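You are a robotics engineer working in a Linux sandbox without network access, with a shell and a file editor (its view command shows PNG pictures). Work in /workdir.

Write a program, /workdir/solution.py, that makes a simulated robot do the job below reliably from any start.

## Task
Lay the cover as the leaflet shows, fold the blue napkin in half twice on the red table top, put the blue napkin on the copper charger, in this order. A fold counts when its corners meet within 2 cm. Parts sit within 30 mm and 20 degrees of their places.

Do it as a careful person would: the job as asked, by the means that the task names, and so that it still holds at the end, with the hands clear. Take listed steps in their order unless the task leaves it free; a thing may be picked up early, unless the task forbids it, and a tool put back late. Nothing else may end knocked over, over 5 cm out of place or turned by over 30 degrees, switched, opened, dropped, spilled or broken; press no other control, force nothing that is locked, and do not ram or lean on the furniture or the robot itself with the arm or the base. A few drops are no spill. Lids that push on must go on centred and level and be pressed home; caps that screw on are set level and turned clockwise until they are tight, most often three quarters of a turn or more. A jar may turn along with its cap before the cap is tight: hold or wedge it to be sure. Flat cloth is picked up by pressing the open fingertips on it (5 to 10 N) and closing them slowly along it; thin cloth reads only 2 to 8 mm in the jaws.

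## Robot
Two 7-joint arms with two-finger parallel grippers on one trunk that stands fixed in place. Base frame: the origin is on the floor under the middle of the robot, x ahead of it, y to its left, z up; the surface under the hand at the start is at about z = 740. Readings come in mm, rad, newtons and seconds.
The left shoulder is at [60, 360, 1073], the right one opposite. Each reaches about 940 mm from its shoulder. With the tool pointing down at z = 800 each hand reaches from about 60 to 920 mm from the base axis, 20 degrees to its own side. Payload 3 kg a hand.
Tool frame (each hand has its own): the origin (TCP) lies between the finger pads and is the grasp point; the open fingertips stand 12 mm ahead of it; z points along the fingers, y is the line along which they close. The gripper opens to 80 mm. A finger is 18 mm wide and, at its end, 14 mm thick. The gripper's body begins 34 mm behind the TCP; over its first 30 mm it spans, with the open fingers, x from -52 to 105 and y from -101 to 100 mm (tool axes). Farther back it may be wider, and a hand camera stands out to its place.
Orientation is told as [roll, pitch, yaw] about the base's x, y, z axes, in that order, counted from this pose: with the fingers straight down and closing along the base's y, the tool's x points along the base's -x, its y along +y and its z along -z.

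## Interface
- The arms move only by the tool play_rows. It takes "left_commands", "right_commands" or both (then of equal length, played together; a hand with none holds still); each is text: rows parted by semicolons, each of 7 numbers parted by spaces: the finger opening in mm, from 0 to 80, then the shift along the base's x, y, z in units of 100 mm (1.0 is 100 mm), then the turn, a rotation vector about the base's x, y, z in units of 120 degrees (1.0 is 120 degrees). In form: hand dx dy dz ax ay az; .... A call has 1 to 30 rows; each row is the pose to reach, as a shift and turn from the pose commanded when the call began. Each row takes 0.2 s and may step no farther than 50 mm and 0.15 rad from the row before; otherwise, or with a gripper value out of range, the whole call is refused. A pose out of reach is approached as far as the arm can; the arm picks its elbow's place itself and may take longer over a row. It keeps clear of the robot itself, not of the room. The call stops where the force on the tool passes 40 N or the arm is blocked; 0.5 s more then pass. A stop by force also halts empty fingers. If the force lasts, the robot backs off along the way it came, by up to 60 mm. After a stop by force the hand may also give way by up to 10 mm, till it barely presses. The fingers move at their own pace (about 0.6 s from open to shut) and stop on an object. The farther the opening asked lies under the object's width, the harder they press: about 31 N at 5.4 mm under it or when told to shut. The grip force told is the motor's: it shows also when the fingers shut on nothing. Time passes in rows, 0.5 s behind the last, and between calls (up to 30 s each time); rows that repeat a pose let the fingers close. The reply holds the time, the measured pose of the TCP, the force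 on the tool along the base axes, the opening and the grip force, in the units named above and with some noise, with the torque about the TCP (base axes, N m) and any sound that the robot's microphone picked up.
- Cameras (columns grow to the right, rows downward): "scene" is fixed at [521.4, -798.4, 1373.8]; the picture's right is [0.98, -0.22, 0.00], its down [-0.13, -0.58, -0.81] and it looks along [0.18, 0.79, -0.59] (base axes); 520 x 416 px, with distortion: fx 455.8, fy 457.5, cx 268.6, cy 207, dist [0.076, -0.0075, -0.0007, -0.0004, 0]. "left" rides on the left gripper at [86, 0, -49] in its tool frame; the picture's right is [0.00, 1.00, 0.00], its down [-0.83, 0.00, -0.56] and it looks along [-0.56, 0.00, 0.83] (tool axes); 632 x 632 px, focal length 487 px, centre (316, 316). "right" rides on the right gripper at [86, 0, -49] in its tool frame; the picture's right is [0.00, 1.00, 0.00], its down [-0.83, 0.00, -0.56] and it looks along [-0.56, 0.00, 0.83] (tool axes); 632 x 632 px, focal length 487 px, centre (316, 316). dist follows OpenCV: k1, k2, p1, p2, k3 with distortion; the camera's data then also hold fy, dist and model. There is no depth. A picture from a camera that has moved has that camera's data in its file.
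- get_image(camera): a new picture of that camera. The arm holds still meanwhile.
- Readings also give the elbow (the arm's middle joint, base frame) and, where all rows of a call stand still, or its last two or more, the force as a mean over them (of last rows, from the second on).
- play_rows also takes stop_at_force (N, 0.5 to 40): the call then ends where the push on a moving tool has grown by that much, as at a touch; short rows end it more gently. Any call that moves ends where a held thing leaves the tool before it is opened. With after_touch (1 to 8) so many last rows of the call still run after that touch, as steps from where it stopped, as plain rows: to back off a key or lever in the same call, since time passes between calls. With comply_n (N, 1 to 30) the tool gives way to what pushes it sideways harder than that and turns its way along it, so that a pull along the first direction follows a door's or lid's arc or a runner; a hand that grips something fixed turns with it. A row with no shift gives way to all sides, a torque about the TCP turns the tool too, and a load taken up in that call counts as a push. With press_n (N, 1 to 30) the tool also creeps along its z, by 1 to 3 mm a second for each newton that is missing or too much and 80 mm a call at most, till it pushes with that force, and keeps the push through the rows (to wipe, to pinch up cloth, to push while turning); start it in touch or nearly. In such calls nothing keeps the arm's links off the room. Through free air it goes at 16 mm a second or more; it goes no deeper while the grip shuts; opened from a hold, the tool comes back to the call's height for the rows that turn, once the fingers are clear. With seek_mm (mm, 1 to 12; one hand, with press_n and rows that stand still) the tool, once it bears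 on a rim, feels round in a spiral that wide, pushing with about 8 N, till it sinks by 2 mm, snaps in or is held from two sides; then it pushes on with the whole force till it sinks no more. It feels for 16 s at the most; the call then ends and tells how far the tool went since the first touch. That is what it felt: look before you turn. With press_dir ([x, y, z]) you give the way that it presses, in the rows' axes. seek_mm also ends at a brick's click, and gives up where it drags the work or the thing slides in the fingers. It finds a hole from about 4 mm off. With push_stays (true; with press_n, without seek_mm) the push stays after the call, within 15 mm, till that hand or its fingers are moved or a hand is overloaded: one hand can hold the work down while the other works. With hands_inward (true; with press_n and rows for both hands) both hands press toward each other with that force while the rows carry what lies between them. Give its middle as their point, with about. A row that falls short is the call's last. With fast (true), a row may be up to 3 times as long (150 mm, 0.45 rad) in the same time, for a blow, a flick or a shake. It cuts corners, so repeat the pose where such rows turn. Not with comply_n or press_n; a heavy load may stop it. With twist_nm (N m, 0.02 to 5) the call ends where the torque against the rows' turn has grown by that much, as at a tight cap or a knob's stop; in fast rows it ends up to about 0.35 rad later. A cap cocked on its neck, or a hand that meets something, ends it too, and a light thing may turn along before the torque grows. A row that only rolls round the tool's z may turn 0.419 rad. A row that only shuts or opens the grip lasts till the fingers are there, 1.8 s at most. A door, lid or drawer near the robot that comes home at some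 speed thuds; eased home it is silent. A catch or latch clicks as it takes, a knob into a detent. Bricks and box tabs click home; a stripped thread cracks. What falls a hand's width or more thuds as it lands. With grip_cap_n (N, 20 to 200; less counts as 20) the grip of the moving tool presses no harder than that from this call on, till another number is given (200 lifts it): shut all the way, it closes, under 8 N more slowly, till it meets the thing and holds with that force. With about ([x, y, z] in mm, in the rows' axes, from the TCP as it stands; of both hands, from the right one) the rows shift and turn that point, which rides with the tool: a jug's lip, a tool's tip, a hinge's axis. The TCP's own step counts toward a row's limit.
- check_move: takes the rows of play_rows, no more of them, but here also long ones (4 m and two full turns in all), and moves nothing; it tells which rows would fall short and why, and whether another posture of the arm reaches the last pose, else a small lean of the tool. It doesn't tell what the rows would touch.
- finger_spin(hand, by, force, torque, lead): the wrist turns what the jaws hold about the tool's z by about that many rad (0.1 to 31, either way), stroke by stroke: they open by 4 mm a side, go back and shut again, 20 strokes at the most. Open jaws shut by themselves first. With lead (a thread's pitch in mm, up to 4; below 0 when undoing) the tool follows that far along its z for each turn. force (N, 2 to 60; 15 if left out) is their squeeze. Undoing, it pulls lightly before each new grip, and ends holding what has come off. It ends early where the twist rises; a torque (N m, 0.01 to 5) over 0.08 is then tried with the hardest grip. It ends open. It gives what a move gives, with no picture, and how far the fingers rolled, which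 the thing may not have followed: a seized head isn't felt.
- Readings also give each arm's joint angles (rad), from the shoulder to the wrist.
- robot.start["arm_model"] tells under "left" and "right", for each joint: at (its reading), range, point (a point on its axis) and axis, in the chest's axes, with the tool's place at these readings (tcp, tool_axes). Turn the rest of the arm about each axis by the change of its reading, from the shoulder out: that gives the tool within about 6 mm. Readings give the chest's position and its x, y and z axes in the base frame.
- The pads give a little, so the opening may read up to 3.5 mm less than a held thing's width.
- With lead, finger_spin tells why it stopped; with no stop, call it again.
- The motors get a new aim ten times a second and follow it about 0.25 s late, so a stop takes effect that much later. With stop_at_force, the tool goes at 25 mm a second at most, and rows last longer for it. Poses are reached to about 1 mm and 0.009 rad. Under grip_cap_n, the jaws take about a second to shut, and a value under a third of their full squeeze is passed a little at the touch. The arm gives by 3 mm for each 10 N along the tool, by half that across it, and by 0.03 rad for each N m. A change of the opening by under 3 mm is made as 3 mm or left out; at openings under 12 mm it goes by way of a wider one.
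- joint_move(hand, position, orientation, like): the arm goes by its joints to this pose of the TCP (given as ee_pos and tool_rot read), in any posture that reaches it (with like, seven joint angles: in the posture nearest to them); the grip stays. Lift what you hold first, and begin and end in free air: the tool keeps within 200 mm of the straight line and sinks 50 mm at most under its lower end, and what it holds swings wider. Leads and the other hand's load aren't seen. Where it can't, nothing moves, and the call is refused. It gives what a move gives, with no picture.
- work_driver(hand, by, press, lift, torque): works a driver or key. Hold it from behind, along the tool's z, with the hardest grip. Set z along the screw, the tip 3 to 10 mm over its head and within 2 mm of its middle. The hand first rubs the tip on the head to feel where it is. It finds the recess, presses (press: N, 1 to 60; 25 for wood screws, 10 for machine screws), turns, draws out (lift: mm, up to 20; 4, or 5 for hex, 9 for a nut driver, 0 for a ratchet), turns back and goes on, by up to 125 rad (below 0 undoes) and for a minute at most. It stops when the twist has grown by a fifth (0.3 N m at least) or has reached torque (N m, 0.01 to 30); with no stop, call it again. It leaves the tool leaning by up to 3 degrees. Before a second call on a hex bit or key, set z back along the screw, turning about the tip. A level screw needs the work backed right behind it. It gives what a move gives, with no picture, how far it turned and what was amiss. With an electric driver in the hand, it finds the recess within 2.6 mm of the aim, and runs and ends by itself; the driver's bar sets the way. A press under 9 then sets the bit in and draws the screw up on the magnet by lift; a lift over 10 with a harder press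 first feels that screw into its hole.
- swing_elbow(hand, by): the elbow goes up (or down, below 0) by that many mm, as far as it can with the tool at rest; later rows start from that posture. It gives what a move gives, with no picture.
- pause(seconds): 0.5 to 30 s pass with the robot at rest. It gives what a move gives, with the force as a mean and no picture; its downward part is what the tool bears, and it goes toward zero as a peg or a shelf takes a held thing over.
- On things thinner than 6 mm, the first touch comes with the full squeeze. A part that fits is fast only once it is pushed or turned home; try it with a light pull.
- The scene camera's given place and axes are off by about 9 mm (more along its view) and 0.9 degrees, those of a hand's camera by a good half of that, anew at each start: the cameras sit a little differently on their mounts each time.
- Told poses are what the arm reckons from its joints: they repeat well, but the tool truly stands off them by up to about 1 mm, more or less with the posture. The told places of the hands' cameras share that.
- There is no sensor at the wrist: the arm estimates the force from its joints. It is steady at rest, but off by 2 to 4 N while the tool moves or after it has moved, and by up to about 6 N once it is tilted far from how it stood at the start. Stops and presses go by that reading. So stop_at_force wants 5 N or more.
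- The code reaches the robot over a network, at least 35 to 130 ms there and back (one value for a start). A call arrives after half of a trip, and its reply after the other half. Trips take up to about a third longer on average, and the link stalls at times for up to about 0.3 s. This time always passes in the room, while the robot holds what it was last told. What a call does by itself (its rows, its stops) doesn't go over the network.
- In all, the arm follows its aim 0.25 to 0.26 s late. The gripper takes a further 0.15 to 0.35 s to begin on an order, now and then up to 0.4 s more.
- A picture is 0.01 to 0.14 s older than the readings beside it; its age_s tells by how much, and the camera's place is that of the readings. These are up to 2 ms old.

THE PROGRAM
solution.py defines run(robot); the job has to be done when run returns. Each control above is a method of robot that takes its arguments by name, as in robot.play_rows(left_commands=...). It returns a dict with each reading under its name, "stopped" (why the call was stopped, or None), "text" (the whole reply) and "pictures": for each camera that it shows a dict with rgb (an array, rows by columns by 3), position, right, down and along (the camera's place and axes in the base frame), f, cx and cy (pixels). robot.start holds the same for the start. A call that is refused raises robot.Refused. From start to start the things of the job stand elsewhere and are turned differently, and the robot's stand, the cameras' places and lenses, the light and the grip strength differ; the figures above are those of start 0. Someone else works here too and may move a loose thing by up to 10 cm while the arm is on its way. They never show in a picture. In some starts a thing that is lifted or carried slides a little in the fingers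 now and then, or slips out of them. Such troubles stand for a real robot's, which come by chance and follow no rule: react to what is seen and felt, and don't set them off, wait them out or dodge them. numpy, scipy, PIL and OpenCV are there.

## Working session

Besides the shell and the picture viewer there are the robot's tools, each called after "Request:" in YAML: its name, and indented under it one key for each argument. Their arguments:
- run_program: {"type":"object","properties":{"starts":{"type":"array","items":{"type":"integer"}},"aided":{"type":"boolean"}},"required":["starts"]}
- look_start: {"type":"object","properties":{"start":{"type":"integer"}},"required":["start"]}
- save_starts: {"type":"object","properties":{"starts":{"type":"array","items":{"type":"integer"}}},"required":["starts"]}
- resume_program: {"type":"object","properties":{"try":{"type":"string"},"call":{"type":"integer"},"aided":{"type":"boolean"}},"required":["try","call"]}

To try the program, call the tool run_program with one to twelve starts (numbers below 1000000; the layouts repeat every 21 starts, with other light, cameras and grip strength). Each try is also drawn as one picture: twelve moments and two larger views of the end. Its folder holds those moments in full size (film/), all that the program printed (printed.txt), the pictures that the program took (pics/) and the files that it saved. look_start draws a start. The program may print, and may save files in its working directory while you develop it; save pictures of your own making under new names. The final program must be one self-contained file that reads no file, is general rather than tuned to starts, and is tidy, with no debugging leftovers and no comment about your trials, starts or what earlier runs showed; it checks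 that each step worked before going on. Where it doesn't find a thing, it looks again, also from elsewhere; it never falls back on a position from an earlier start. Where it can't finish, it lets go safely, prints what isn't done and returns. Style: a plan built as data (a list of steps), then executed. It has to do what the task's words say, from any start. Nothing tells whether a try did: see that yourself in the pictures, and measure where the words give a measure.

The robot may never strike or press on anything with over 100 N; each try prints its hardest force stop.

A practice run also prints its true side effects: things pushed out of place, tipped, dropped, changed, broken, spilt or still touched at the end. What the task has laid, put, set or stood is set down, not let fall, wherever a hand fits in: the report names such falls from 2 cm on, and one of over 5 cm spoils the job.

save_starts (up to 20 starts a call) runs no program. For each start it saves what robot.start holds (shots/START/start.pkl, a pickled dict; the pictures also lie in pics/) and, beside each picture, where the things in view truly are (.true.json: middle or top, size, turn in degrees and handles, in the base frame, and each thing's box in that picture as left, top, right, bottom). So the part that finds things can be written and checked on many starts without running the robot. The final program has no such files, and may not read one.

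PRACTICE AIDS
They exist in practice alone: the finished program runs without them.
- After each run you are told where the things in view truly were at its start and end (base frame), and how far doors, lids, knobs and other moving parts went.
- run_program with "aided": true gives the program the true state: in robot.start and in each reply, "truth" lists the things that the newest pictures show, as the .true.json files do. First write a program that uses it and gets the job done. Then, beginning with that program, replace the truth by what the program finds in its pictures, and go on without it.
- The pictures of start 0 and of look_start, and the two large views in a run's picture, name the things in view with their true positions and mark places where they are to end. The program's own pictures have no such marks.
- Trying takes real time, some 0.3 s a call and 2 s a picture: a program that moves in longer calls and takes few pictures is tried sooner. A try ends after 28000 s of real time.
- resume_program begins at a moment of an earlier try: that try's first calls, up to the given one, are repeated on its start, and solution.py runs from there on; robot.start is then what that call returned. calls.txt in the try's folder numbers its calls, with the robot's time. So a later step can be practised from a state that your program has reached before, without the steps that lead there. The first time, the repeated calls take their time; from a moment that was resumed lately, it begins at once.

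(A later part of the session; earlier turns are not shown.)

```bash
cd /workdir && cat dev/p8_napkin.py
```

```text
# ---------------------------------------------------------------- two hands at the cloth

SCOOP_LEAN = 30.0
FIRM = 1.15             # the jaws read at least this much on a pinch that will hold
# Pinches of a hem: opening, distance from the hem, distance from the other edge.
PINCHES = ((40, 30, 20), (30, 24, 14), (40, 27, 22), (46, 32, 18))
HANG_Z = TABLE_Z + 480.0        # from this height the napkin hangs free even by a corner


class Undone(Trouble):
    """The napkin does not lie as the step before left it."""


def abreast(middle, gap, across=90.0):
    """Points for the left and the right hand on a line of that heading."""
    return np.asarray(middle, float) + np.outer((0.5, -0.5), gap * heading(across))


def splay_for(points):
    """Hands that are close together tilt outward by this much, to keep the wrists apart."""
    gap = length(points[0] - points[1])
    return np.interp(gap, (95, 125), (20, 16)) if 10 < gap < HALF + 10 else 0.0


class Hands:
    """Ways to move, take and let go of cloth. Poses are told by where the shut fingertips are."""

    def __init__(self, place):
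        self.place, self.arms, self.table = place, place.arms, place.table
        self.empty = {}

    def tip(self, hand, at, z, yaw, lean=0.0, opening=0.0, splay=0.0):
        """With an opening, it is the lower finger whose tip is there. The hand tilts toward its camera by the
        splay, and otherwise only near the end of its reach."""
        poses = []
        for pitch in sorted([-splay, *range(-24, 31, 2)], key=lambda pitch: abs(pitch + splay)):
            p = unwound(hand, pose(self.table.base(at), z, yaw + self.table.ahead, pitch, SIDE[hand] * lean))
            p[:3] += tool_axes(p) @ (0.0, SIDE[hand] * opening / 2, -TIP)
            poses.append(p)
        return min(poses, key=lambda p: max(stretch(hand, p), ARM_REACH - 2))

    def pair(self, points, z, lean=0.0, opening=0.0, wider=0.0):
        """Both hands on the line through two points, cameras outward; with a lean they point ahead of it."""
        across, splay = bearing(points[0] - points[1]), splay_for(points) + wider
        return {hand: self.tip(hand, at, z, across + turn, lean, opening, splay)
                for hand, at, turn in zip(HANDS, points, (180, 0))}

    def where(self, hand):
        return self.table.local(carried(np.array([0.0, 0.0, TIP]), self.arms.aim[hand])[:2])

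    def points(self):
        return np.array([self.where(hand) for hand in HANDS])

    def shifted(self, shift, dz, hands=HANDS):
        move = np.array([*(self.table.base(shift) - self.table.base((0, 0))), dz, 0, 0, 0])
        return {hand: self.arms.aim[hand] + move for hand in hands}

    def go(self, *goals, step=30.0, opening=None, **options):
        paths = self.arms.paths(*goals, step=step)
        stopped = self.arms.play(paths, None if opening is None else dict.fromkeys(paths, opening), **options)
        if stopped:
            raise Trouble("the hands did not get there (%s)" % stopped)

    def stay(self, hands, openings, **options):
        self.arms.play({hand: [self.arms.aim[hand]] * len(openings) for hand in hands},
                       dict.fromkeys(hands, openings), **options)

    def gather(self, points, z, opening):
        """Brings the empty hands side by side over two points."""
        goal = self.pair(points, z)
        if not all(self.arms.arrived(hand, goal[hand], 100.0) for hand in HANDS):
            wide = abreast(points.mean(axis=0) + (0, 40), max(length(points[0] - points[1]) + 80, 320),
                           bearing(points[0] - points[1]))
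            self.rise(TRAVEL_Z)
            self.go({hand: within_reach(hand, p) for hand, p in self.pair(wide, max(z, TRAVEL_Z)).items()},
                    step=45.0, opening=opening)
        self.go(goal, opening=opening)

    def zero(self):
        """Notes what the jaws read when they shut on nothing."""
        if not self.empty:
            self.stay(HANDS, [0.0] * 3)
            self.empty = {hand: self.arms.width(hand) for hand in HANDS}

    def holds(self, hand, thickness=0.55):
        return self.arms.opening[hand] == 0 and self.arms.width(hand) > self.empty.get(hand, 0.5) + thickness

    def check_hold(self, hands=HANDS):
        for hand in hands:
            if not self.holds(hand):
                raise Trouble("the napkin is not in the %s hand" % hand)

    def carry(self, *goals, step=25.0):
        self.go(*goals, step=step)
        self.check_hold(goals[-1])

    def drag(self, start, *goals):
        """Presses shut fingertips on the cloth and draws it along."""
        self.go(start, step=20.0, opening=0.0)
        self.stay(start, [0.0] * 3, press_n=6.0)
        self.go(*({h: at_height(p, self.arms.aim[h][2]) for h, p in goal.items()} for goal in goals),
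                step=10.0, press_n=6.0)
        self.go(self.shifted((0, 0), 50, start))

    def on_cloth(self, hand, hold):
        return self.tip(hand, hold.at, TABLE_Z + 5 + self.table.charger_height(self.table.base(hold.at)), hold.yaw)

    def first_hold(self, hand, holds):
        """The first of these holds that the hand can take, turned as little as may be; or None."""
        heights = self.table.heights(8.0, cloth_height=0.0)
        for hold, swing in itertools.product(holds, (0, -20, 20, -40, 40, -60, 60)):
            hold = Hold(hold.at, hold.yaw + swing)
            p = self.on_cloth(hand, hold)
            if hold.at[0] > 26 and reachable(hand, p) and hand_fits(heights, p, 46.0):
                return hold
        return None

    def take(self, hand, holds):
        """Pinches the cloth at the first of these holds, and at the next ones if it does not come."""
        for first, opening in enumerate((40, 52, 46)):
            hold = self.first_hold(hand, holds[first:] + holds[:first])
            if hold and self.pinch(hand, hold, opening):
                return
        raise Trouble("the %s hand did not get hold of the napkin" % hand)

    def pinch(self, hand, hold, opening):
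        """Gathers the cloth between two fingertips and lifts it a little; returns whether it came firmly."""
        p = self.on_cloth(hand, hold)
        self.place.go(hand, *self.place.way_to(hand, raised(p, 45)), opening=opening)
        self.arms.move(hand, p, step=5.0, stop_at_force=12.0)
        self.stay([hand], [opening] * 4, press_n=7.0)
        self.stay([hand], [*np.arange(opening - 10, 10, -10), 0.0], press_n=7.0)
        if self.holds(hand, FIRM):
            self.arms.move(hand, raised(p, 45))
            if self.holds(hand, FIRM):
                return True
            self.arms.move(hand, raised(p, 4), step=15.0)
        self.stay([hand], [opening + 10] * 3)
        self.arms.move(hand, raised(p, 45))
        return False

    def tauten(self):
        """Moves the hands apart till the held edge pulls at them, and eases it again; returns their distance."""
        points = self.points()
        across = heading(bearing(points[0] - points[1]))

        def widen(mm):
            self.arms.play({hand: [self.shifted(SIDE[hand] * mm / 2 * across, 0)[hand]] * 3 for hand in HANDS})
            self.check_hold()
            return (self.arms.force("right") - self.arms.force("left"))[:2] @ across / 2

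        widen(-10)
        slack = widen(4)
        while length(np.subtract(*self.points())) < 1.42 * NAPKIN:
            if widen(4) > slack + 2.6:
                widen(-6)
                return length(np.subtract(*self.points()))
        raise Trouble("the napkin's edge does not come taut")

    def scoop(self, points, thickest):
        """Takes an end that overhangs the table by its faces, at two points of its rim:
        the lower fingers rise under it and stay there."""
        if points[:, 0].max() > -8:
            raise Trouble("the napkin's end does not stand out over the table's edge")
        splay = min(splay_for(points), 14.5)

        def stance(inward, up, opening=80.0):
            return {hand: self.tip(hand, (min(end + inward, -clearance + 2 * (up > 0)), side), TABLE_Z + up,
                                   -90 * SIDE[hand], SCOOP_LEAN, opening, splay)
                    for hand, (end, side) in zip(HANDS, points)}

        for clearance in (4.0, 6.5, 9.0):
            self.go(stance(-2, 35), opening=80.0)
            way = [stance(*at) for at in ((-4, -10), (-2, -26), (6, -26), (6, -12), (8, -2), (40, 8))]
            if not self.arms.play(self.arms.paths(*way, step=8.0), stop_at_force=15.0):
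                break
            self.go(self.shifted((-25, 0), -5))
        else:
            raise Trouble("the fingers do not get under the napkin's end")
        openings = [*np.arange(74.0, 11, -6), 0.0]
        closing = [stance(40, 8, max(opening, 4.0)) for opening in openings]
        self.arms.play({hand: [goal[hand] for goal in closing] for hand in HANDS}, dict.fromkeys(HANDS, openings))
        self.check_hold()
        if any(self.holds(hand, thickest) for hand in HANDS):
            raise Undone("the napkin's end is bent over in the fingers")

    def rise(self, z, hands=HANDS, step=45.0):
        """Goes up to that height, and inward where the reach ends."""
        here = self.arms.aim
        goal = {hand: within_reach(hand, at_height(here[hand], max(here[hand][2], z))) for hand in hands}
        self.arms.play(self.arms.paths(goal, step=step))

    def let_go(self, away, hands=HANDS):
        """Opens and leaves in that direction, which lays the held end flat."""
        self.stay(hands, [22.0] * 2)
        self.arms.play(self.arms.paths(self.shifted(30 * heading(away), 25, hands), step=12.0))
        self.rise(TRAVEL_Z, hands, step=15.0)

    def open_wide(self, away):
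        """Opens, so that the held end falls flat in that direction, makes room for it, and rises."""
        self.go(self.shifted((0, 0), 0), opening=20.0)
        self.go(self.shifted((0, 0), 4), opening=64.0)
        self.arms.play(self.arms.paths(self.shifted(12 * heading(away), 2), step=6.0))
        self.rise(TRAVEL_Z, step=12.0)

    def put_down(self):
        """Lays whatever cloth is held on the free part of the table, and takes the hands off it."""
        holders = [hand for hand in HANDS if self.holds(hand)]
        if any(self.arms.aim[hand][2] > TABLE_Z + 70 or min(self.where(hand) - (60, LANE)) < 0 for hand in holders):
            gap = length(np.subtract(*self.points())) if len(holders) == 2 else 0.0
            height = np.clip(self.arms.aim[holders[0]][2], 950, 1100) if gap else HANG_Z - 60
            with contextlib.suppress(Trouble):
                self.place.rest(*(hand for hand in HANDS if hand not in holders))
            self.rise(height, holders, step=25.0)
            for depth, z in ((60, height), (110, 890), (230, 780)):
                goal = self.pair(abreast((depth, LANE + max(gap / 2 + 30, 130)), max(gap, 1.0)), z)
                self.arms.play(self.arms.paths({hand: within_reach(hand, goal[hand]) for hand in holders}, step=25.0))
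        if holders:
            self.let_go(0, holders)
        self.rise(TRAVEL_Z)


# ---------------------------------------------------------------- spreading, folding and serving the napkin

TRAIL = 52.0            # the napkin is trailed in this direction, from the one point to the other
TAIL, HEAD = np.array([-10.0, LANE + 14]) + np.outer((0, 490), heading(TRAIL))
OVERHANG = 18.0         # so far an end stands out over the table's edge to be taken by its faces
# A hanging end brushes the table sideways, so that it trails: way to the left, its height if it hung free, lean.
TOUCHING_DOWN = ((-45, 13, 0), (0, 1, 4), (40, -8, 8), (80, -28, 11), (120, -56, 12), (108, -73, 0))
# The fingertips' way onto the charger: ahead of and left of its middle, height over its well, lean.
SERVING = ((-30, 100, 190, 24), (88, 3, 190, 32), (88, 3, 148, 32), (48, 3, 130, 32),
           (-7, 3, 80, 30), (-42, 3, 35, 27), (-54, 3, 19, 24))


class Napkin:
    def __init__(self, place):
        self.place, self.arms, self.table = place, place.arms, place.table
        self.hands = Hands(place)
        self.middle = np.array([130.0, LANE + HALF])
        self.untouched = True
        self.hem_tries = 0          # how often in a row it has been spread by a hem
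        self.open_side = None       # the way in which four loose edges of the folded napkin face

    def release(self):
        self.hands.put_down()
        self.place.withdraw()

    def shape(self, hand, z=CLOTH_Z):
        return Shape(self.place.view(hand), self.table, z)

    def look(self, hand="left", z=CLOTH_Z):
        """The whole napkin, looked for all over the table if it is not where it was."""
        elsewhere = sorted((self.table.local(self.table.from_charger(*point)) for point in SEARCH),
                           key=lambda at: length(at - self.middle))
        for at in [self.middle, *elsewhere]:
            for distance in (500, 540, 600):
                view = self.place.look_at(self.table.base(at + (45, 0)), distance, hand, pitches=(22, 12, 0, -12))
                try:
                    shape = view and Shape(view, self.table, z)
                except Trouble:
                    break
                if shape:
                    at = self.middle = shape.middle
                    if shape.real.all():
                        self.table.note_cloth(shape.outline)
                        return shape
        raise Trouble("the napkin is not to be seen")

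    def expect(self, depth, width, hand="left", z=CLOTH_Z):
        shape = self.look(hand, z)
        sheet = shape.sheet()
        if not has_size(sheet, depth, width):
            raise Undone("the napkin measures %.0f by %.0f mm, not %.0f by %.0f" % (sheet.depth, sheet.width, depth, width))
        if depth == width and not shape.is_smooth():
            raise Undone("the napkin's top layers do not lie flat")
        return sheet

    def expect_open(self):
        sheet = self.look().sheet()
        if not lies_open(sheet):
            raise Undone("the napkin does not lie open")
        return sheet

    def glance(self, hand, at, yaw, distance, pitches=(22, 12, 0, -12, -22)):
        """The napkin round that point, while the other hand stays where it is."""
        target = with_z(self.table.base(at), CLOTH_Z)
        for swing, pitch in itertools.product((0, -25, 25), pitches):
            p = unwound(hand, viewpoint(target, distance, yaw + swing + self.table.ahead, pitch))
            if reachable(hand, p):
                self.arms.move(hand, *self.place.way_to(hand, p), opening=80.0)
                return self.shape(hand)
        raise Trouble("the %s hand does not reach the napkin" % hand)

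    def corners_near(self, hand, at, yaw):
        """A close view's corners, the one nearest that point first."""
        corners = self.glance(hand, at, yaw, 230, (10, 0, -12, -22)).corners()
        return sorted(corners, key=lambda corner: length(corner.at - at))

    def take_corner(self, hand, corner, way):
        """Pinches up the hem that leaves a corner on its left (way 1) or right (-1), as seen from outside."""
< truncated lines 303-326 >
...filter(is_clean, corners), key=lambda c: c.shading, default=None)
        first = second and min((c for c in corners if c is not second and 10 < wrap(c.inward - second.inward) < 135),
                               key=lambda c: length(c.at - second.at), default=None)
        if first is None:
            return False
        self.take_corner("left", first if is_clean(first) else self.draw_out(first, second), 1)
        self.hands.carry({"left": self.hands.tip("left", second.at + (65, 215), TABLE_Z + 48, 250)})
        self.take_corner("right", second, -1)
        return True

    def take_hem(self, shape):
        """Takes the napkin by the longest stretch of hem that lies open; returns whether there was one."""
        options = []
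        for corner, end, inward in shape.hems():
            ends = sorted([corner.at, end], key=lambda at: -at @ heading(75))
            holds = []
            for hand, near, far in zip(HANDS, ends, ends[::-1]):
                along = bearing(far - near)
                holds.append(self.hands.first_hold(hand, [Hold(near + 28 * heading(inward) + way * heading(along), along)
                                                          for way in (18, 40, 70, 100)]))
            if all(holds) and length(holds[0].at - holds[1].at) > 180:
                options.append((length(holds[0].at - holds[1].at) - 0.1 * sum(ends)[0] - 300 * corner.shading, holds))
        if options:
            self.place.rest("right")
            for hand, hold in zip(HANDS, max(options, key=lambda option: option[0])[1]):
                self.hands.take(hand, [hold])
        return bool(options)

    def trail(self, options):
        """The left hand takes the napkin at the first place that it can, lets it hang, and trails it across
        the table, so that a corner comes last; returns its shape then."""
        hands = self.hands
        options = ([Hold(at, wrap(yaw + 65, 180) - 65) for at, yaw in holds] for holds in options)
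        self.place.rest("right")
        hands.take("left", next((holds for holds in options if hands.first_hold("left", holds)), []))
        hands.rise(HANG_Z + TIP, ["left"], step=25.0)
        hands.carry(*({"left": hands.tip("left", at, z, TRAIL + 180)}
                      for at, z in ((TAIL, HANG_Z), (TAIL, HANG_Z - 70), (HEAD, TABLE_Z + 48))))
        return self.glance("right", TAIL + 150 * heading(TRAIL), 30, 400)

    def take_askew(self, shape):
        """Takes the napkin by a corner and by a point off that corner's diagonal. First it is trailed
        by its last tail till no fold shortens it."""
        for _ in range(5):
            shape = self.trail(shape.holds_behind(tip) for tip in shape.tips(HEAD))
            self.hands.let_go(TRAIL, ["left"])
            tail = shape.tips(HEAD)[0]
            if length(tail - HEAD) > 345:
                shape = self.trail([shape.holds_beside(tail, HEAD)])
                return self.hands.take("right", shape.holds_behind(shape.tips(HEAD)[0]))
        raise Trouble("the napkin does not unfold")

    def take_lowest(self):
        """The left hand changes to the corner that hung lowest, which is a neighbour of the right hand's."""
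        held = self.hands.points()
        self.hands.let_go(0, ["left"])
        corners = self.glance("left", held.mean(axis=0) - (160, 0), 0, 430).corners()
        corners = [c for c in corners if 240 < length(c.at - held[1]) < 340 and c.at[0] < 150]
        if not corners:
            raise Trouble("no corner of the napkin lies free")
        self.take_corner("left", min(corners, key=lambda c: c.at[0]), -1)

    def lay_out(self):
        """Hangs the napkin between the hands and draws it up over the table's edge, which smooths it."""
        hands, gap = self.hands, length(np.subtract(*self.hands.points()))

        def stance(depth, z, lean=0.0):
            return hands.pair(abreast((depth, LANE + max(HALF, gap / 2 + 30)), gap), z, lean)

        hands.carry({hand: within_reach(hand, p) for hand, p in hands.shifted((0, 0), 100).items()}, stance(100, 1065))
        gap = hands.tauten() - 14
        hands.carry(stance(-40, 1065), stance(-40, 890), stance(20, 820), stance(160, 808))
        hands.carry(stance(287, 808, 28), stance(305, 779, 28), step=18.0)
        self.middle = np.array([10 + HALF, LANE + HALF])

    def spread(self):
        """Lays the napkin out by two corners side by side, however it has to get at them."""
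        self.hands.zero()
        shape = self.look()
        if lies_open(shape.sheet()):
            return
        flat = shape.area > 0.56 * NAPKIN ** 2 and self.hem_tries < 2
        untouched, self.untouched, self.hem_tries = self.untouched, False, self.hem_tries + 1 if flat else 0
        if not (flat and self.take_hem(shape) or untouched and self.take_corners(shape)):
            self.take_askew(shape)
            self.lay_out()
            self.take_lowest()
        self.lay_out()
        self.hands.let_go(0)
        self.expect_open()

    def near_corners(self, expected):
        """A close look at the near end's corners, from over them."""
        self.hands.gather(abreast(expected.mean(axis=0) + (5, 0), length(expected[0] - expected[1]) - 30),
                          TABLE_Z + 130, 80.0)
        return np.array([self.shape(hand).end_corner(at, 0, 90 * SIDE[hand]) for hand, at in zip(HANDS, expected)])

    def drag_out(self, sheet):
        """Draws the open napkin's near end over the table's edge; returns its corners.
        A corner that droops looks shorter than it is."""
        corners, hands = sheet.corners[:2], self.hands
        for _ in range(3):
            shifts = np.outer(np.where(np.abs(corners[:, 0] + OVERHANG) < 6, 0.0, -OVERHANG - corners[:, 0]), (1, 0))
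            start = corners + np.outer((-22, 22), heading(90 + sheet.turn)) + 48 * heading(sheet.turn)
            hands.gather(start, TABLE_Z + 50, 0.0)
            hands.drag(hands.pair(start, TABLE_Z + 5), hands.pair(start + shifts, TABLE_Z))
            corners = self.near_corners(corners + shifts)
            if (np.abs(corners[:, 0] + OVERHANG) < 10).all():
                return corners
        raise Trouble("the napkin's end does not follow the fingers")

    def push_out(self, sheet):
        """Pushes the twice folded napkin's near side over the table's edge; returns its corners."""
        hands, corners = self.hands, sheet.corners[:2]
        behind, side = sheet.corners[2:].mean(axis=0)
        stop = sheet.depth - OVERHANG
        for _ in range(4):
            p = hands.tip("left", (behind + 24, side), TABLE_Z + 1, 0)
            self.place.travel("left", raised(p, 50), 80.0)
            hands.go({"left": p}, step=15.0)
            hands.go({"left": hands.tip("left", (stop, side), TABLE_Z + 1, 0)}, step=5.0)
            hands.go(hands.shifted((12, 0), 0, ["left"]), hands.shifted((12, 0), 90, ["left"]))
            corners = self.near_corners(corners * (0, 1) - (OVERHANG, 0))
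            short = corners[:, 0].max() + OVERHANG
            if short < 4:
                break
            behind, stop = stop + 5, max(stop - 0.55 * short, HALF - 36)
        return corners

    def lift_end(self, corners, insets, thickest, *rise):
        """Takes an overhanging end near its corners and lifts it; returns how far it reaches into each hand."""
        hands = self.hands
        hands.scoop(corners - np.outer(np.multiply(insets, (1, -1)), (0, 1)), thickest)
        line = hands.points() * (0, 1)
        hands.carry(*(hands.pair(line + (depth, 0), height, lean) for depth, height, lean in rise), step=20.0)
        for hand in HANDS:
            self.arms.raise_elbow(hand)
        return np.maximum(-corners[:, 0], OVERHANG - 3)

    def free_corners(self, end, ahead, across, width):
        """The corners of the end that lies on the table while the hands hold up the other."""
        shapes, free = [self.shape(hand) for hand in HANDS], []
        for order, at, outward in zip((shapes, shapes[::-1]), abreast(end, width, across), (across, across + 180)):
            for shape in order:
                with contextlib.suppress(Trouble):
                    corner = shape.end_corner(at, ahead, outward)
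                    if shape.distance(corner) < 12 and shape.real[np.linalg.norm(shape.outline - corner, axis=1) < 25].all():
                        free.append(corner)
                        break
        if len(free) < 2 or abs(length(free[0] - free[1]) - width) > 22:
            raise Trouble("the napkin's free end does not lie flat")
        return np.array(free)

    def fold_over(self, free, ahead, gap, landing, path, aside):
        """Lays the held end on the free one, each hand its own way short of it.
        The path tells distances from there, heights and leans."""
        hands, forward = self.hands, heading(ahead)
        goal = free + np.outer(landing, forward)
        across = bearing(goal[0] - goal[1])
        way, end = np.sign(wrap(across - ahead)), goal.mean(axis=0) + aside * heading(across)
        hands.carry(*(hands.pair(abreast(end + distance * forward, gap, across), TABLE_Z + up, way * lean)
                      for distance, up, lean in path), step=12.0)
        self.middle = free.mean(axis=0) + HALF / 2 * forward

    def first_fold(self):
        """Lifts the napkin by one edge, lays its lower half crosswise, with one side over the table's edge,
        and the upper half back on it. The upper half lies a little askew, as the second fold will draw it back."""
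        hands, lane = self.hands, max(LANE + 30, self.table.local((0, 90))[1])
        depth, high = HALF - 13, TABLE_Z + NAPKIN + 8
        held = self.lift_end(self.drag_out(self.expect_open()), (28, 28), 2.7, (15, 790, 20), (25, 860, 6), (80, high, 0))
        gap, hang = hands.tauten(), NAPKIN - held.mean()
        hands.carry(*(hands.pair(abreast((depth, lane + left), gap, across), high)
                      for left, across in ((80, 60), (30, 30), (-45, 0))))
        hands.carry(*(hands.pair(abreast((depth, lane + left), gap, 0), TABLE_Z + hang + up, -lean)
                      for left, up, lean in TOUCHING_DOWN), step=15.0)
        free = self.free_corners((depth, lane), 90, 0, NAPKIN)
        self.fold_over(free, 90, gap, held + (4, -2), ((153, hang - 143, 15), (158, hang - 184, 15), (0, 19, 28)), 2)
        hands.let_go(-90)
        self.expect(NAPKIN, HALF)

    def second_fold(self):
        """Draws the napkin toward the table's edge by its near end, and lays that end on the far one."""
        hands, insets = self.hands, (25, 17)
        sheet = self.expect(NAPKIN, HALF)
        corners = self.near_corners(sheet.corners[:2])
        if corners[:, 0].max() > -13:
            corners = self.drag_out(sheet)
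        held = self.lift_end(corners, insets, 3.4, (5, 790, 20), (5, 850, 6), (-20, 915, 0))
        line, back, far = hands.points() * (0, 1), -20.0, HALF + 14
        for _ in range(3):
            hands.carry(hands.pair(line + (30, 0), 905, 15), step=15.0)
            free = self.free_corners((far + 10, line[:, 1].mean()), 180, 90, HALF)
            if free[:, 0].mean() < far + 8:
                break
            back -= free[:, 0].mean() - far
            hands.carry(hands.pair(line + (back, 0), 915, 0), step=15.0)
        gap = length(line[0] - line[1])
        self.fold_over(free, 180, gap, held + 11, ((110, 135, 5), (40, 75, 12), (0, 19, 15)),
                       insets[1] + 1 + (gap - length(free[0] - free[1])) / 2)
        hands.open_wide(0)
        self.open_side = -90.0
        self.expect(HALF, HALF)

    def turn_round(self):
        """Turns the folded napkin till its open side faces the table's edge, in two stages to spare the wrists."""
        for _ in range(5):
            sheet = self.expect(HALF, HALF)
            self.open_side += wrap(sheet.turn - self.open_side, 90)
            remaining = wrap(180 - self.open_side)
            if abs(remaining) < 9:
                return
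            self.turn_by(sheet, np.clip(remaining, -56, 56))
        raise Trouble("the folded napkin does not turn with the fingers")

    def turn_by(self, sheet, turn):
        """Shuts the napkin in between the four open fingers, and turns it with them."""
        hands, middle = self.hands, sheet.corners.mean(axis=0)
        across = 90 - turn / 2 + wrap(sheet.turn - 90 + turn / 2, 90)
        span = np.ptp(sheet.corners @ heading(across))
        goal = np.array([HALF / 2 + 30, max(LANE + 108, self.table.local((0, 170))[1])])

        def cage(share, room, z):
            line = across + share * (turn + 4 * np.sign(turn))
            points = abreast(middle + share * (goal - middle), span + 16 + 2 * room, line)
            points += abreast((0, 0), 30, line + 90 * np.sign(turn))
            return {hand: hands.tip(hand, at, z, line + half) for hand, at, half in zip(HANDS, points, (180, 0))}

        hands.gather(abreast(middle, span + 45, across), TABLE_Z + 70, 80.0)
        hands.go(cage(0, 13, TABLE_Z + 40), cage(0, 13, TABLE_Z + 9), step=12.0)
        hands.go(cage(0, 13, TABLE_Z + 1), step=2.0)
        self.open_side, self.middle = self.open_side + turn / 2, goal
        hands.go(*(cage(share, 2, TABLE_Z + 1) for share in np.linspace(0, 1, 28)), step=8.0)
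        self.open_side += turn / 2
        hands.go(cage(1, 12, TABLE_Z + 1), cage(1, 12, TABLE_Z + 90), step=15.0)
        hands.go(hands.pair(abreast(goal, 300), TRAVEL_Z), step=45.0)

    def serve(self):
        """Takes all four layers by the open side, and draws the napkin into the middle of the charger."""
        self.place.withdraw()
        self.place.review()
        hands, insets, middle = self.hands, (24, 17), self.table.local(self.table.charger)
        self.lift_end(self.push_out(self.expect(HALF, HALF)), insets, 7.0, (15, 790, 20), (25, 860, 6), (80, 935, 0))
        gap = length(np.subtract(*hands.points()))

        for turn, wider in ((-5, 5), (-11, 5), (0, 7), (-17, 7), (-8, 0)):
            goals = [hands.pair(abreast(middle + ahead * heading(turn) + (0, aside), gap, 90 + turn),
                                CHARGER_WELL_Z + up, lean, wider=wider if up > 30 else 0.4 * wider)
                     for ahead, aside, up, lean in SERVING]
            if self.arms.can_play(self.arms.paths(*goals)):
                stopped = (self.arms.play(self.arms.paths(*goals[:2], step=20.0))
                           or self.arms.play(self.arms.paths(*goals[2:], step=12.0)))
                hands.check_hold()
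                if not stopped:
                    break
                hands.rise(CHARGER_WELL_Z + 200, step=20.0)
        else:
            raise Trouble("the arms find no way to the charger")
        hands.open_wide(180)
        self.middle = middle
        if length(self.expect(HALF, HALF, "right", CHARGER_WELL_Z + 6).corners.mean(axis=0) - middle) > 25:
            raise Undone("the napkin does not lie in the middle of the charger")
```

```bash
cd /workdir && sed -n 298,330p dev/p8_napkin.py; cat dev/p7_cloth.py
```

```text
        corners = self.glance(hand, at, yaw, 230, (10, 0, -12, -22)).corners()
        return sorted(corners, key=lambda corner: length(corner.at - at))

    def take_corner(self, hand, corner, way):
        """Pinches up the hem that leaves a corner on its left (way 1) or right (-1), as seen from outside."""
        for opening, from_hem, from_side in PINCHES:
            seen = self.corners_near(hand, corner.at, corner.inward + 30 * way)
            if not seen or length(seen[0].at - corner.at) > 65:
                break
            corner = seen[0]
            hem, side = corner.inward + 45 * way, corner.inward - 45 * way
            hold = self.hands.first_hold(hand, [Hold(corner.at + from_hem * heading(side) + from_side * heading(hem), hem)])
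            if hold and self.hands.pinch(hand, hold, opening):
                return
        raise Trouble("the %s hand did not get the napkin's corner" % hand)

    def draw_out(self, corner, other):
        """Pulls a corner that peeps from the heap into the open, away from the other one."""
        outward = bearing(0.7 * heading(bearing(corner.at - other.at)) - heading(corner.inward))
        start, end = corner.at + 13 * heading(corner.inward), corner.at + 95 * heading(outward)
        p = self.hands.tip("left", start, TABLE_Z + 4, corner.inward)
        self.place.travel("left", raised(p, 45), 0.0)
        self.hands.drag({"left": p}, {"left": self.hands.tip("left", end, TABLE_Z, outward + 180)})
        return Corner(end + 12 * heading(outward), outward + 180, *corner[2:])

    def take_corners(self, shape):
        """Takes a heap by two corners that show side by side; returns whether there were such."""
        corners = self.corners_near("left", shape.middle + (60, -50), 200)
        second = min(filter(is_clean, corners), key=lambda c: c.shading, default=None)
        first = second and min((c for c in corners if c is not second and 10 < wrap(c.inward - second.inward) < 135),
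                               key=lambda c: length(c.at - second.at), default=None)
        if first is None:
            return False


# ---------------------------------------------------------------- seeing the napkin
# From here on, points are in the table's frame: mm in from its near edge, mm left of the charger's middle.

NAPKIN = 333.0
HALF = NAPKIN / 2
CLOTH_Z = TABLE_Z + 3.0
LANE = 226.0            # the napkin is worked on left of this line, clear of the cover
Corner = namedtuple("Corner", "at inward angle legs shading")
Hold = namedtuple("Hold", "at yaw")
# The box round an outline: its corners (near left, near right, far right, far left), how far the
# cloth falls short of each, and the share of the box that it fills.
Sheet = namedtuple("Sheet", "corners depth width turn missing fill")


def framed(points, turn):
    """Points in a frame that is turned by that many degrees."""
    return np.asarray(points) @ np.array([heading(turn), heading(turn + 90)]).T


class Shape:
    """The napkin's outline as one view shows it."""

    def __init__(self, view, table, z=CLOTH_Z):
        self.table, self.chart = table, Chart(view, z)
        cloth, blueness = self.chart.mask(cloth_mask(view)), self.chart.draw(view.green + view.blue)
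        if cloth.any():
            cloth &= blueness > 0.45 * np.percentile(blueness[cloth], 75)
        self.mask = morph(morph(cloth, cv2.MORPH_CLOSE, 5), cv2.MORPH_OPEN, 3)
        outlines = blobs(self.mask, 2500)
        if not outlines:
            raise Trouble("the napkin is not to be seen")
        self.area = cv2.contourArea(outlines[0])
        points = table.local(ndimage.gaussian_filter1d(self.chart.place(outlines[0]), 1.0, axis=0, mode="wrap"))
        if cv2.contourArea(points.astype(np.float32), oriented=True) > 0:
            points = points[::-1]
        closed = np.vstack([points, points[:1]])
        run = np.concatenate([[0], np.cumsum(np.linalg.norm(np.diff(closed, axis=0), axis=1))])
        # A point to the mm, clockwise from above; the real ones are not at the border of the view.
        self.outline = np.stack([np.interp(np.arange(0, run[-1], 1.0), run, c) for c in closed.T], axis=1)
        self.real = self.value(morph(self.chart.seen, cv2.MORPH_ERODE, 9), self.outline) > 0.5
        self.middle = (self.outline.min(axis=0) + self.outline.max(axis=0)) / 2

    def value(self, image, points):
        return self.chart.value(image, self.table.base(points))

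    def distance(self, point):
        return np.linalg.norm(self.outline - point, axis=1).min()

    def nearest(self, point):
        return int(np.linalg.norm(self.outline - point, axis=1).argmin())

    def tips(self, away_from):
        """Points where the outline sticks out, the one farthest from that point first."""
        hull = cv2.approxPolyDP(cv2.convexHull(self.outline.astype(np.float32)), 12.0, True)[:, 0]
        farthest = self.outline[np.linalg.norm(self.outline - away_from, axis=1).argmax()]
        return [farthest, *sorted(hull, key=lambda at: -length(at - away_from))]

    def holds_behind(self, tip):
        """Holds in the middle of the cloth, ever farther behind a tip of the outline."""
        points = self.table.local(self.chart.points[self.mask])
        reach = np.linalg.norm(points - tip, axis=1)
        middles = [points[np.abs(reach - depth) < 4].mean(axis=0) for depth in (40, 48, 58, 72)]
        return [Hold(at, bearing(at - tip)) for at in middles]

    def holds_beside(self, tip, head):
        """Holds at the rim of a trailed napkin, where it is widest about a hand's breadth from its tip."""
        axis = bearing(head - tip)
        rim = self.outline[np.abs(np.linalg.norm(self.outline - tip, axis=1) - 130) < 35]
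        aside = framed(rim - tip, axis)[:, 1]
        widest = np.abs(aside).argmax()
        return [Hold(rim[widest] - depth * np.sign(aside[widest]) * heading(axis + 90), axis) for depth in (25, 31, 37)]

    def is_smooth(self):
        """Whether no edge or sharp wrinkle shows well inside the outline."""
        slope = ndimage.gaussian_gradient_magnitude(np.log(self.chart.draw(self.chart.view.light) + 4), 1.2)
        return (slope[morph(self.mask, cv2.MORPH_ERODE, 37)] > 0.05).sum() < 150

    def leg(self, start, way):
        """The straight run of the outline that leaves a point: its length, a point on it, its direction."""
        best = None
        for count in (16, 22, 30, 40, 55, 75):
            run = (start + way * np.arange(count)) % len(self.outline)
            points = self.outline[run[4:]]
            middle = points.mean(axis=0)
            along, across = np.linalg.svd(points - middle, full_matrices=False)[2]
            if not self.real[run].all() or np.abs((points - middle) @ across).max() > 1.3:
                break
            best = count, middle, along * np.sign(along @ (points[-1] - points[0]))
        return best

    def corners(self):
        """Points where two straight runs of the outline meet at roughly a right angle, clockwise."""
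        ahead, behind = (np.roll(self.outline, k, axis=0) - self.outline for k in (-14, 14))
        sharp = (ahead * behind).sum(axis=1) / np.linalg.norm(ahead, axis=1) / np.linalg.norm(behind, axis=1)
        peaks = (sharp == ndimage.maximum_filter1d(sharp, 21, mode="wrap")) & (sharp > -0.62)
        light, found = np.log(self.chart.draw(self.chart.view.light) + 4), []
        for i in np.flatnonzero(peaks):
            legs = [self.leg(i, way) for way in (1, -1)]
            if not all(legs):
                continue
            (_, a, u), (_, b, v) = legs
            angle = wrap(bearing(u) - bearing(v))
            if not 62 < angle < 115:
                continue
            at = a + u * np.linalg.solve(np.stack([u, -v], axis=1), b - a)[0]
            inside = np.array([at + s * u + t * v for s in range(4, 30, 2) for t in range(4, 34 - s, 2)])
            if length(at - self.outline[i]) < 6 and self.value(self.mask, inside).mean() > 0.9:
                found.append(Corner(at, bearing(u + v), angle, sorted(leg[0] for leg in legs),
                                    float(self.value(light, inside).std())))
        return found

    def hems(self):
        """Long straight runs of the outline that leave a corner: the corner, their other end, and the heading
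        from them into the napkin."""
        for corner, way in itertools.product(self.corners(), (1, -1)):
            run = np.roll(self.outline, -self.nearest(corner.at), axis=0)[::way][:400] - corner.at
            straight = [k for k in range(200, len(run), 3) if np.abs(framed(run[:k], bearing(run[k]))[:, 1]).max() < 8]
            if straight and length(run[straight[-1]]) < NAPKIN + 15:
                end = run[straight[-1] - 6]
                yield corner, corner.at + end, bearing(end) - 90 * way

    def sheet(self):
        turn = wrap(cv2.minAreaRect(self.outline.astype(np.float32))[2], 90)
        points, corners, missing = framed(self.outline, turn), [], []
        for signs in ((-1, 1), (-1, -1), (1, -1), (1, 1)):
            out = points * signs
            near = out[np.linalg.norm(out - out[out.sum(axis=1).argmax()], axis=1) < 45]
            corners.append(near.max(axis=0) * signs)
            missing.append(np.linalg.norm(near - near.max(axis=0), axis=1).min())
        corners = np.array(corners)
        depth, width = (corners[2:, 0] - corners[1::-1, 0]).mean(), (corners[::3, 1] - corners[1:3, 1]).mean()
        return Sheet(framed(corners, -turn), depth, width, turn, missing, self.area / max(depth * width, 1.0))

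    def end_corner(self, expected, ahead, outward):
        """A corner near that point, of an end from which the napkin runs in one direction, with its side
        facing the other. The side is read where it lies on the table."""
        axes = np.array([heading(ahead), heading(outward)])
        points = (self.outline[self.real] - expected) @ axes.T
        points = points[(np.abs(points) < (80, 45)).all(axis=1)]
        if len(points) > 60:
            end = np.percentile(points[points[:, 1] > points[:, 1].max() - 40, 0], 8)
            station = max(end + 17, 15 - expected[0]) if axes[0, 0] > 0.7 else end + 17
            flank = points[np.abs(points[:, 0] - station) < 12, 1]
            rim = points[np.abs(points[:, 1] - flank.max(initial=-math.inf) + 20) < 10, 0]
            if len(flank) > 15 and len(rim) > 15:
                return expected + np.array([np.percentile(rim, 25), np.percentile(flank, 75)]) @ axes
        raise Trouble("the napkin's corner is not where it should be")


def is_clean(corner):
    """Whether a corner lies flat and open enough to be pinched."""
    return corner.legs[0] >= 30 and corner.legs[1] >= 40 and abs(corner.angle - 90) < 17 and corner.shading < 0.07


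def has_size(sheet, depth, width):
    """Whether the napkin lies as a whole rectangle of that size. Layers that miss each other make it larger."""
    return (abs(sheet.depth / depth - 1) < 0.05 and abs(sheet.width / width - 1) < 0.05
            and max(sheet.missing) < 17 and 0.92 < sheet.fill < 1.06)


def lies_open(sheet):
    """Whether the napkin can be lifted by its near edge. A wave or a turned far corner hangs itself out."""
    return (NAPKIN - 50 < sheet.depth < NAPKIN + 14 and abs(length(sheet.corners[0] - sheet.corners[1]) - NAPKIN) < 16
            and max(sheet.missing[:2]) < 12 and 0.85 < sheet.fill < 1.15 and abs(sheet.turn) < 12
            and sheet.corners[1, 1] > LANE - 20)
```

```bash
cd /workdir && cat dev/full.py dev/spy.py dev/e15.py dev/e19.py mk2.sh; cat tmp/ns.py; cat tmp/ed.py
```

```text
class Counting:
    def __init__(self, robot):
        self._r, self.n, self.start, self.Refused = robot, 0, robot.start, robot.Refused
    def __getattr__(self, name):
        f = getattr(self._r, name)
        def g(**k):
            self.n += 1
            return f(**k)
        return g
def dump(w, n, name):
    pickle.dump((vars(w.table) | {'spots': {k: tuple(s) for k, s in w.table.spots.items()}}, w.mounts, n.middle, n.hands.empty, n.open_side), open(name, 'wb'))
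def load(w, n, name):
    d, w.mounts, n.middle, n.hands.empty, n.open_side = pickle.load(open(name, 'rb'))
    vars(w.table).update(d); w.table.spots = {k: Spot(*s) for k, s in w.table.spots.items()}
def spy_cover(w, c):
    def tr(name, t):
        a = w.table.spots[name]; way = c.carrying_way(name, t)
        print('  %.0f %s %s c%d %s->%s lift %s' % (w.arms.reply['clock'], name, t.hand, t.cost, I([*a.xy, a.yaw]), I([*t.goal.xy, t.goal.yaw]), I([p[2] - t.pick.pose[2] for p in way[::3]])), flush=True)
    wrapm(c, 'transfer', before=tr)
    wrapm(c, 'pull', before=lambda name, t: print('  %.0f pull' % w.arms.reply['clock'], name, w.table.spots[name], I(t.start), I(t.end)))
def spied(robot, state=None, first=0, last=None, once=False, echo=False):
    aided = 'truth' in robot.start
    robot = Counting(robot)
    w = Workplace(robot)
    plan = make_plan(w)
    n, c = plan[6].action.__self__, plan[7].action.__self__
    if state: load(w, n, state)
    spy(w, n, aided); spy_cover(w, c)
    log = []
    qf = open('q.txt', 'w')
    def traced(r, *a, **k):
        g = w.arms
        print(robot.n, '%.0f' % g.reply['clock'], *[(I(g.measured(h)), np.round(g.reply[h + '_joint angles'], 1).tolist()) for h in HANDS], (r or '')[:30], file=qf, flush=True)
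    wrapm(w.arms, 'play', after=traced); wrapm(w.arms, 'swing_to', after=traced); wrapm(w.arms, 'raise_elbow', after=traced)
    def wrapped(i, step):
        def f():
            name = 's_%d.pkl' % robot.n
            dump(w, n, name)
            print('== %d %s  call %d T %.0f' % (i, step.what, robot.n, w.arms.reply['clock']), flush=True)
            try: step.action()
            except Exception as e:
                if not isinstance(e, Trouble): import traceback; traceback.print_exc(file=__import__('sys').stdout); log.append('EXC')
                log.append('%d@%.0f %s' % (i, w.arms.reply['clock'], str(e)[:70])); raise
            if aided and i in (8, 9, 10, 11):
                t = truth_of(w)
                if t:
                    k = np.array(t['own_corners']); D = np.linalg.norm(k[:, None] - k, axis=2)
                    log.append('F%d %s' % (i - 7, I(np.sort(D, axis=1)[:, 1].max()) if i == 8 else I(D.max())))
        return step._replace(action=f)
    steps = [wrapped(i, s) for i, s in enumerate(plan)]
    if first: steps = [s._replace(action=(lambda s=s, done=[]: s.action() if done else done.append(1))) if i < first else s for i, s in enumerate(steps)]
    if once: steps = [s._replace(attempts=1) if i >= 6 else s for i, s in enumerate(steps)]
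    import traceback, sys, io
    out = open('log.txt', 'w'); so = sys.stdout; sys.stdout = out
    try:
        undone = execute(steps[:last])
    except Exception:
        traceback.print_exc(file=out); undone = ['crash']; log.append(traceback.format_exc()[-400:])
    sys.stdout = so; out.close()
    if echo: print(open('log.txt').read()[-1750:])
    print('UNDONE' if undone else 'DONE', log)


import os, pickle
np.set_printoptions(precision=0, suppress=True, linewidth=200)
def truth_of(w, cams=('scene', 'left', 'right')):
    for cam in cams:
        for t in w.arms.robot.get_image(camera=cam).get('truth', []):
            if t['name'] == 'blue napkin': return t
def nap(w, tag=''):
    t = truth_of(w)
    if t is None: return print('   ', tag, 'no truth')
    c = np.array(t['own_corners']); l = np.hstack([w.table.local(c[:, :2]), c[:, 2:] - 740])
    D = [[length(a - b) for a in c] for b in c]
    print('    T %.0f' % w.arms.reply['clock'], tag, np.rint(l).astype(int).tolist(), 'open', t['lies_open'], 'top', int(t['top_z'] - 740), 'sides', [int(D[i][i - 1]) for i in range(4)], 'max', int(np.max(D)), flush=True)
def wrapm(obj, name, before=None, after=None):
    f = getattr(obj, name)
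    def g(*a, **k):
        if before: before(*a, **k)
        r = f(*a, **k)
        if after: after(r, *a, **k)
        return r
    setattr(obj, name, g)
def I(a): return np.rint(np.asarray(a, float)).astype(int).tolist()
def spy(w, n, aided=True):
    g = w.arms
    def stop(s, paths, *a, **o):
        if s and 'stop_at_force' not in o:
            print('   STOP', g.reply['clock'], s, [l[:160] for l in g.reply['text'].split('\n') if 'reach' in l or 'clear' in l or 'short' in l], {h: (I(g.measured(h)), I(p[-1]), I(g.reply[h + '_elbow'])) for h, p in paths.items()}, flush=True)
    wrapm(g, 'play', after=stop)
    wrapm(g, 'can_play', after=lambda r, p: print('   can', r, [I(g.reply[h + '_elbow']) for h in HANDS], flush=True))
    T = (lambda tag: nap(w, tag)) if aided else (lambda tag: None)
    def looked(sh, *a, **k):
        s = sh.sheet(); print('  look %.0f' % g.reply['clock'], I(s.corners), 'size %.0f %.0f turn %.0f miss %s fill %.2f' % (*s[1:4], I(s[4]), s[5]), flush=True); T('')
    wrapm(n, 'look', after=looked)
    wrapm(n, 'corners_near', after=lambda r, h, *a: print('  corners', h, [(I(c.at), int(c.inward), int(c.angle), c.legs, round(c.shading, 2)) for c in r], flush=True))
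    wrapm(n.hands, 'pinch', after=lambda r, h, *a: print('  pinch', h, r, I([*a[0].at, a[0].yaw]), g.width(h), n.hands.empty[h], flush=True))
    wrapm(n.hands, 'tauten', after=lambda r: (print('  taut %.0f' % r, I(n.hands.points())), T('')))
    def sc(c, t): print('  scoop', I(c)); T('before')
    wrapm(n.hands, 'scoop', before=sc, after=lambda r, c, t: print('   widths', [g.width(h) for h in HANDS], flush=True))
    wrapm(n.hands, 'let_go', before=lambda *a: (print('  let go', I(n.hands.points()), [g.width(h) for h in HANDS]), T('held')))
    wrapm(n.hands, 'open_wide', before=lambda *a: (print('  open', I(n.hands.points()), [g.width(h) for h in HANDS], [I(g.aim[h][3:]) for h in HANDS]), T('held')))
    def glanced(sh, h, at, yaw, d, *a):
        if d > 300: print('  glance', h, 'area %.2f' % (sh.area / NAPKIN ** 2), 'len', I(length(sh.tips(HEAD)[0] - HEAD)), [(I(c.at), c.legs, round(c.shading, 2)) for c in sh.corners()], flush=True); T('')
    wrapm(n, 'glance', after=glanced)
    forces = []
    wrapm(g, 'play', after=lambda *a, **k: forces.append(round(float((g.force('right') - g.force('left'))[1] / 2), 1)))
    wrapm(n.hands, 'tauten', before=lambda: forces.clear(), after=lambda r: print('  forces', forces[:2], forces[-7:]))
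    for way in ('take_hem', 'take_corners', 'take_askew'): wrapm(n, way, after=lambda r, s, way=way: print('  ' + way, r, 'area %.2f' % (s.area / NAPKIN ** 2), flush=True))
    wrapm(n, 'free_corners', after=lambda *a: T('free'))
    nc = Shape.end_corner
    def near(self, e, *a):
        r = nc(self, e, *a); print('    end', I(r), 'expected', I(e), flush=True); return r
    Shape.end_corner = near
LAID = {13: '015_start13', 15: '015_start15', 17: '015_start17'}
START = int(os.getcwd().split('start')[-1]) if 'start' in os.getcwd() else 0
RUN = int(os.getcwd().split('/')[-1].split('_')[0]) if os.getcwd().split('/')[-1][:1].isdigit() else 0
def resumed(robot, fresh=False):
    w = Workplace(robot)
    d, w.mounts = pickle.load(open('/workdir/runs/%s/laid.pkl' % LAID[START], 'rb'))
    vars(w.table).update(d); w.table.spots = {n: Spot(*s) for n, s in w.table.spots.items()}
    w.table.cloth[:] = False
    if fresh: w.find_edge(); print('edge', w.table.edge, w.table.ahead, w.table.charger)
    else: w.table.edge, w.table.ahead = 450 - w.table.charger[0], 0.0
    n = Napkin(w); spy(w, n)
    return w, n


def run(robot):
    spied(robot, once=True)


def run(robot):
    kind, state = START % 6, {'n': 0, 'done': False}
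    tauten, plan_of = Hands.tauten, make_plan
    def slipping(self):
        state['n'] += 1
        if not state['done'] and (kind, state['n']) in ((0, 1), (1, 1), (5, 2)):
            state['done'] = True
            hand = 'right' if kind == 1 else 'left'
            print('INJECT', hand)
            self.stay([hand], [25.0] * 4); self.stay([hand], [0.0] * 3)
        return tauten(self)
    Hands.tauten = slipping
    def planned(place):
        plan = plan_of(place)
        plan[6] = plan[6]._replace(attempts=4)
        def spoiled(i, step):
            def f():
                if state['done'] and i > 8 and kind in (2, 3, 4): return
                step.action()
                if not state['done'] and (kind, i) in ((2, 8), (3, 9), (4, 11)):
                    state['done'] = True
                    raise Undone('INJECT')
            return step._replace(action=f, attempts=2)
        plan[8:12] = [spoiled(i, plan[i]) for i in range(8, 12)]
        return plan
    globals()['make_plan'] = planned
    spied(robot)
#!/bin/sh
cd /workdir && ./mk.sh p1_motion.py p2_view.py p3_parts.py p4_table.py p5_cell.py p6_cover.py p7_cloth.py p8_napkin.py "$@"
import json,pickle,glob,sys,numpy as np
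from PIL import Image
exec(''.join(open('/workdir/dev/'+f).read() for f in 'p1_motion.py p2_view.py p3_parts.py p4_table.py p5_cell.py p6_cover.py p7_cloth.py p8_napkin.py p9_job.py'.split()))
np.set_printoptions(precision=1, suppress=True, linewidth=200)
def state(run,name=None):
    name=name or sorted(glob.glob('/workdir/runs/%s/s_*.pkl'%run),key=lambda f:int(f.split('_')[-1][:-4]))[-1].split('/')[-1]
    d,mounts,*rest=pickle.load(open('/workdir/runs/%s/%s'%(run,name),'rb'))
    t=Table(); vars(t).update(d); t.spots={k:Spot(*s) for k,s in t.spots.items()}
    return t,mounts
def pic(run,name,mounts=None):
    f='/workdir/runs/%s/pics/%s'%(run,name)
    j=json.load(open(f+'.json')); j['rgb']=np.array(Image.open(f+'.png'))[...,:3]
    return View(j,mounts[name.split('_')[1]] if mounts else NO_MOUNT_ERROR)
def sub(f,a,b):
    f='/workdir/dev/'+f
    s=open(f).read(); assert s.count(a)==1,(f,a,s.count(a)); open(f,'w').write(s.replace(a,b))
def between(f,a,b,new):
    f='/workdir/dev/'+f
    s=open(f).read(); i=s.index(a); j=s.index(b,i+1) if b else len(s); open(f,'w').write(s[:i]+new+s[j:])
```

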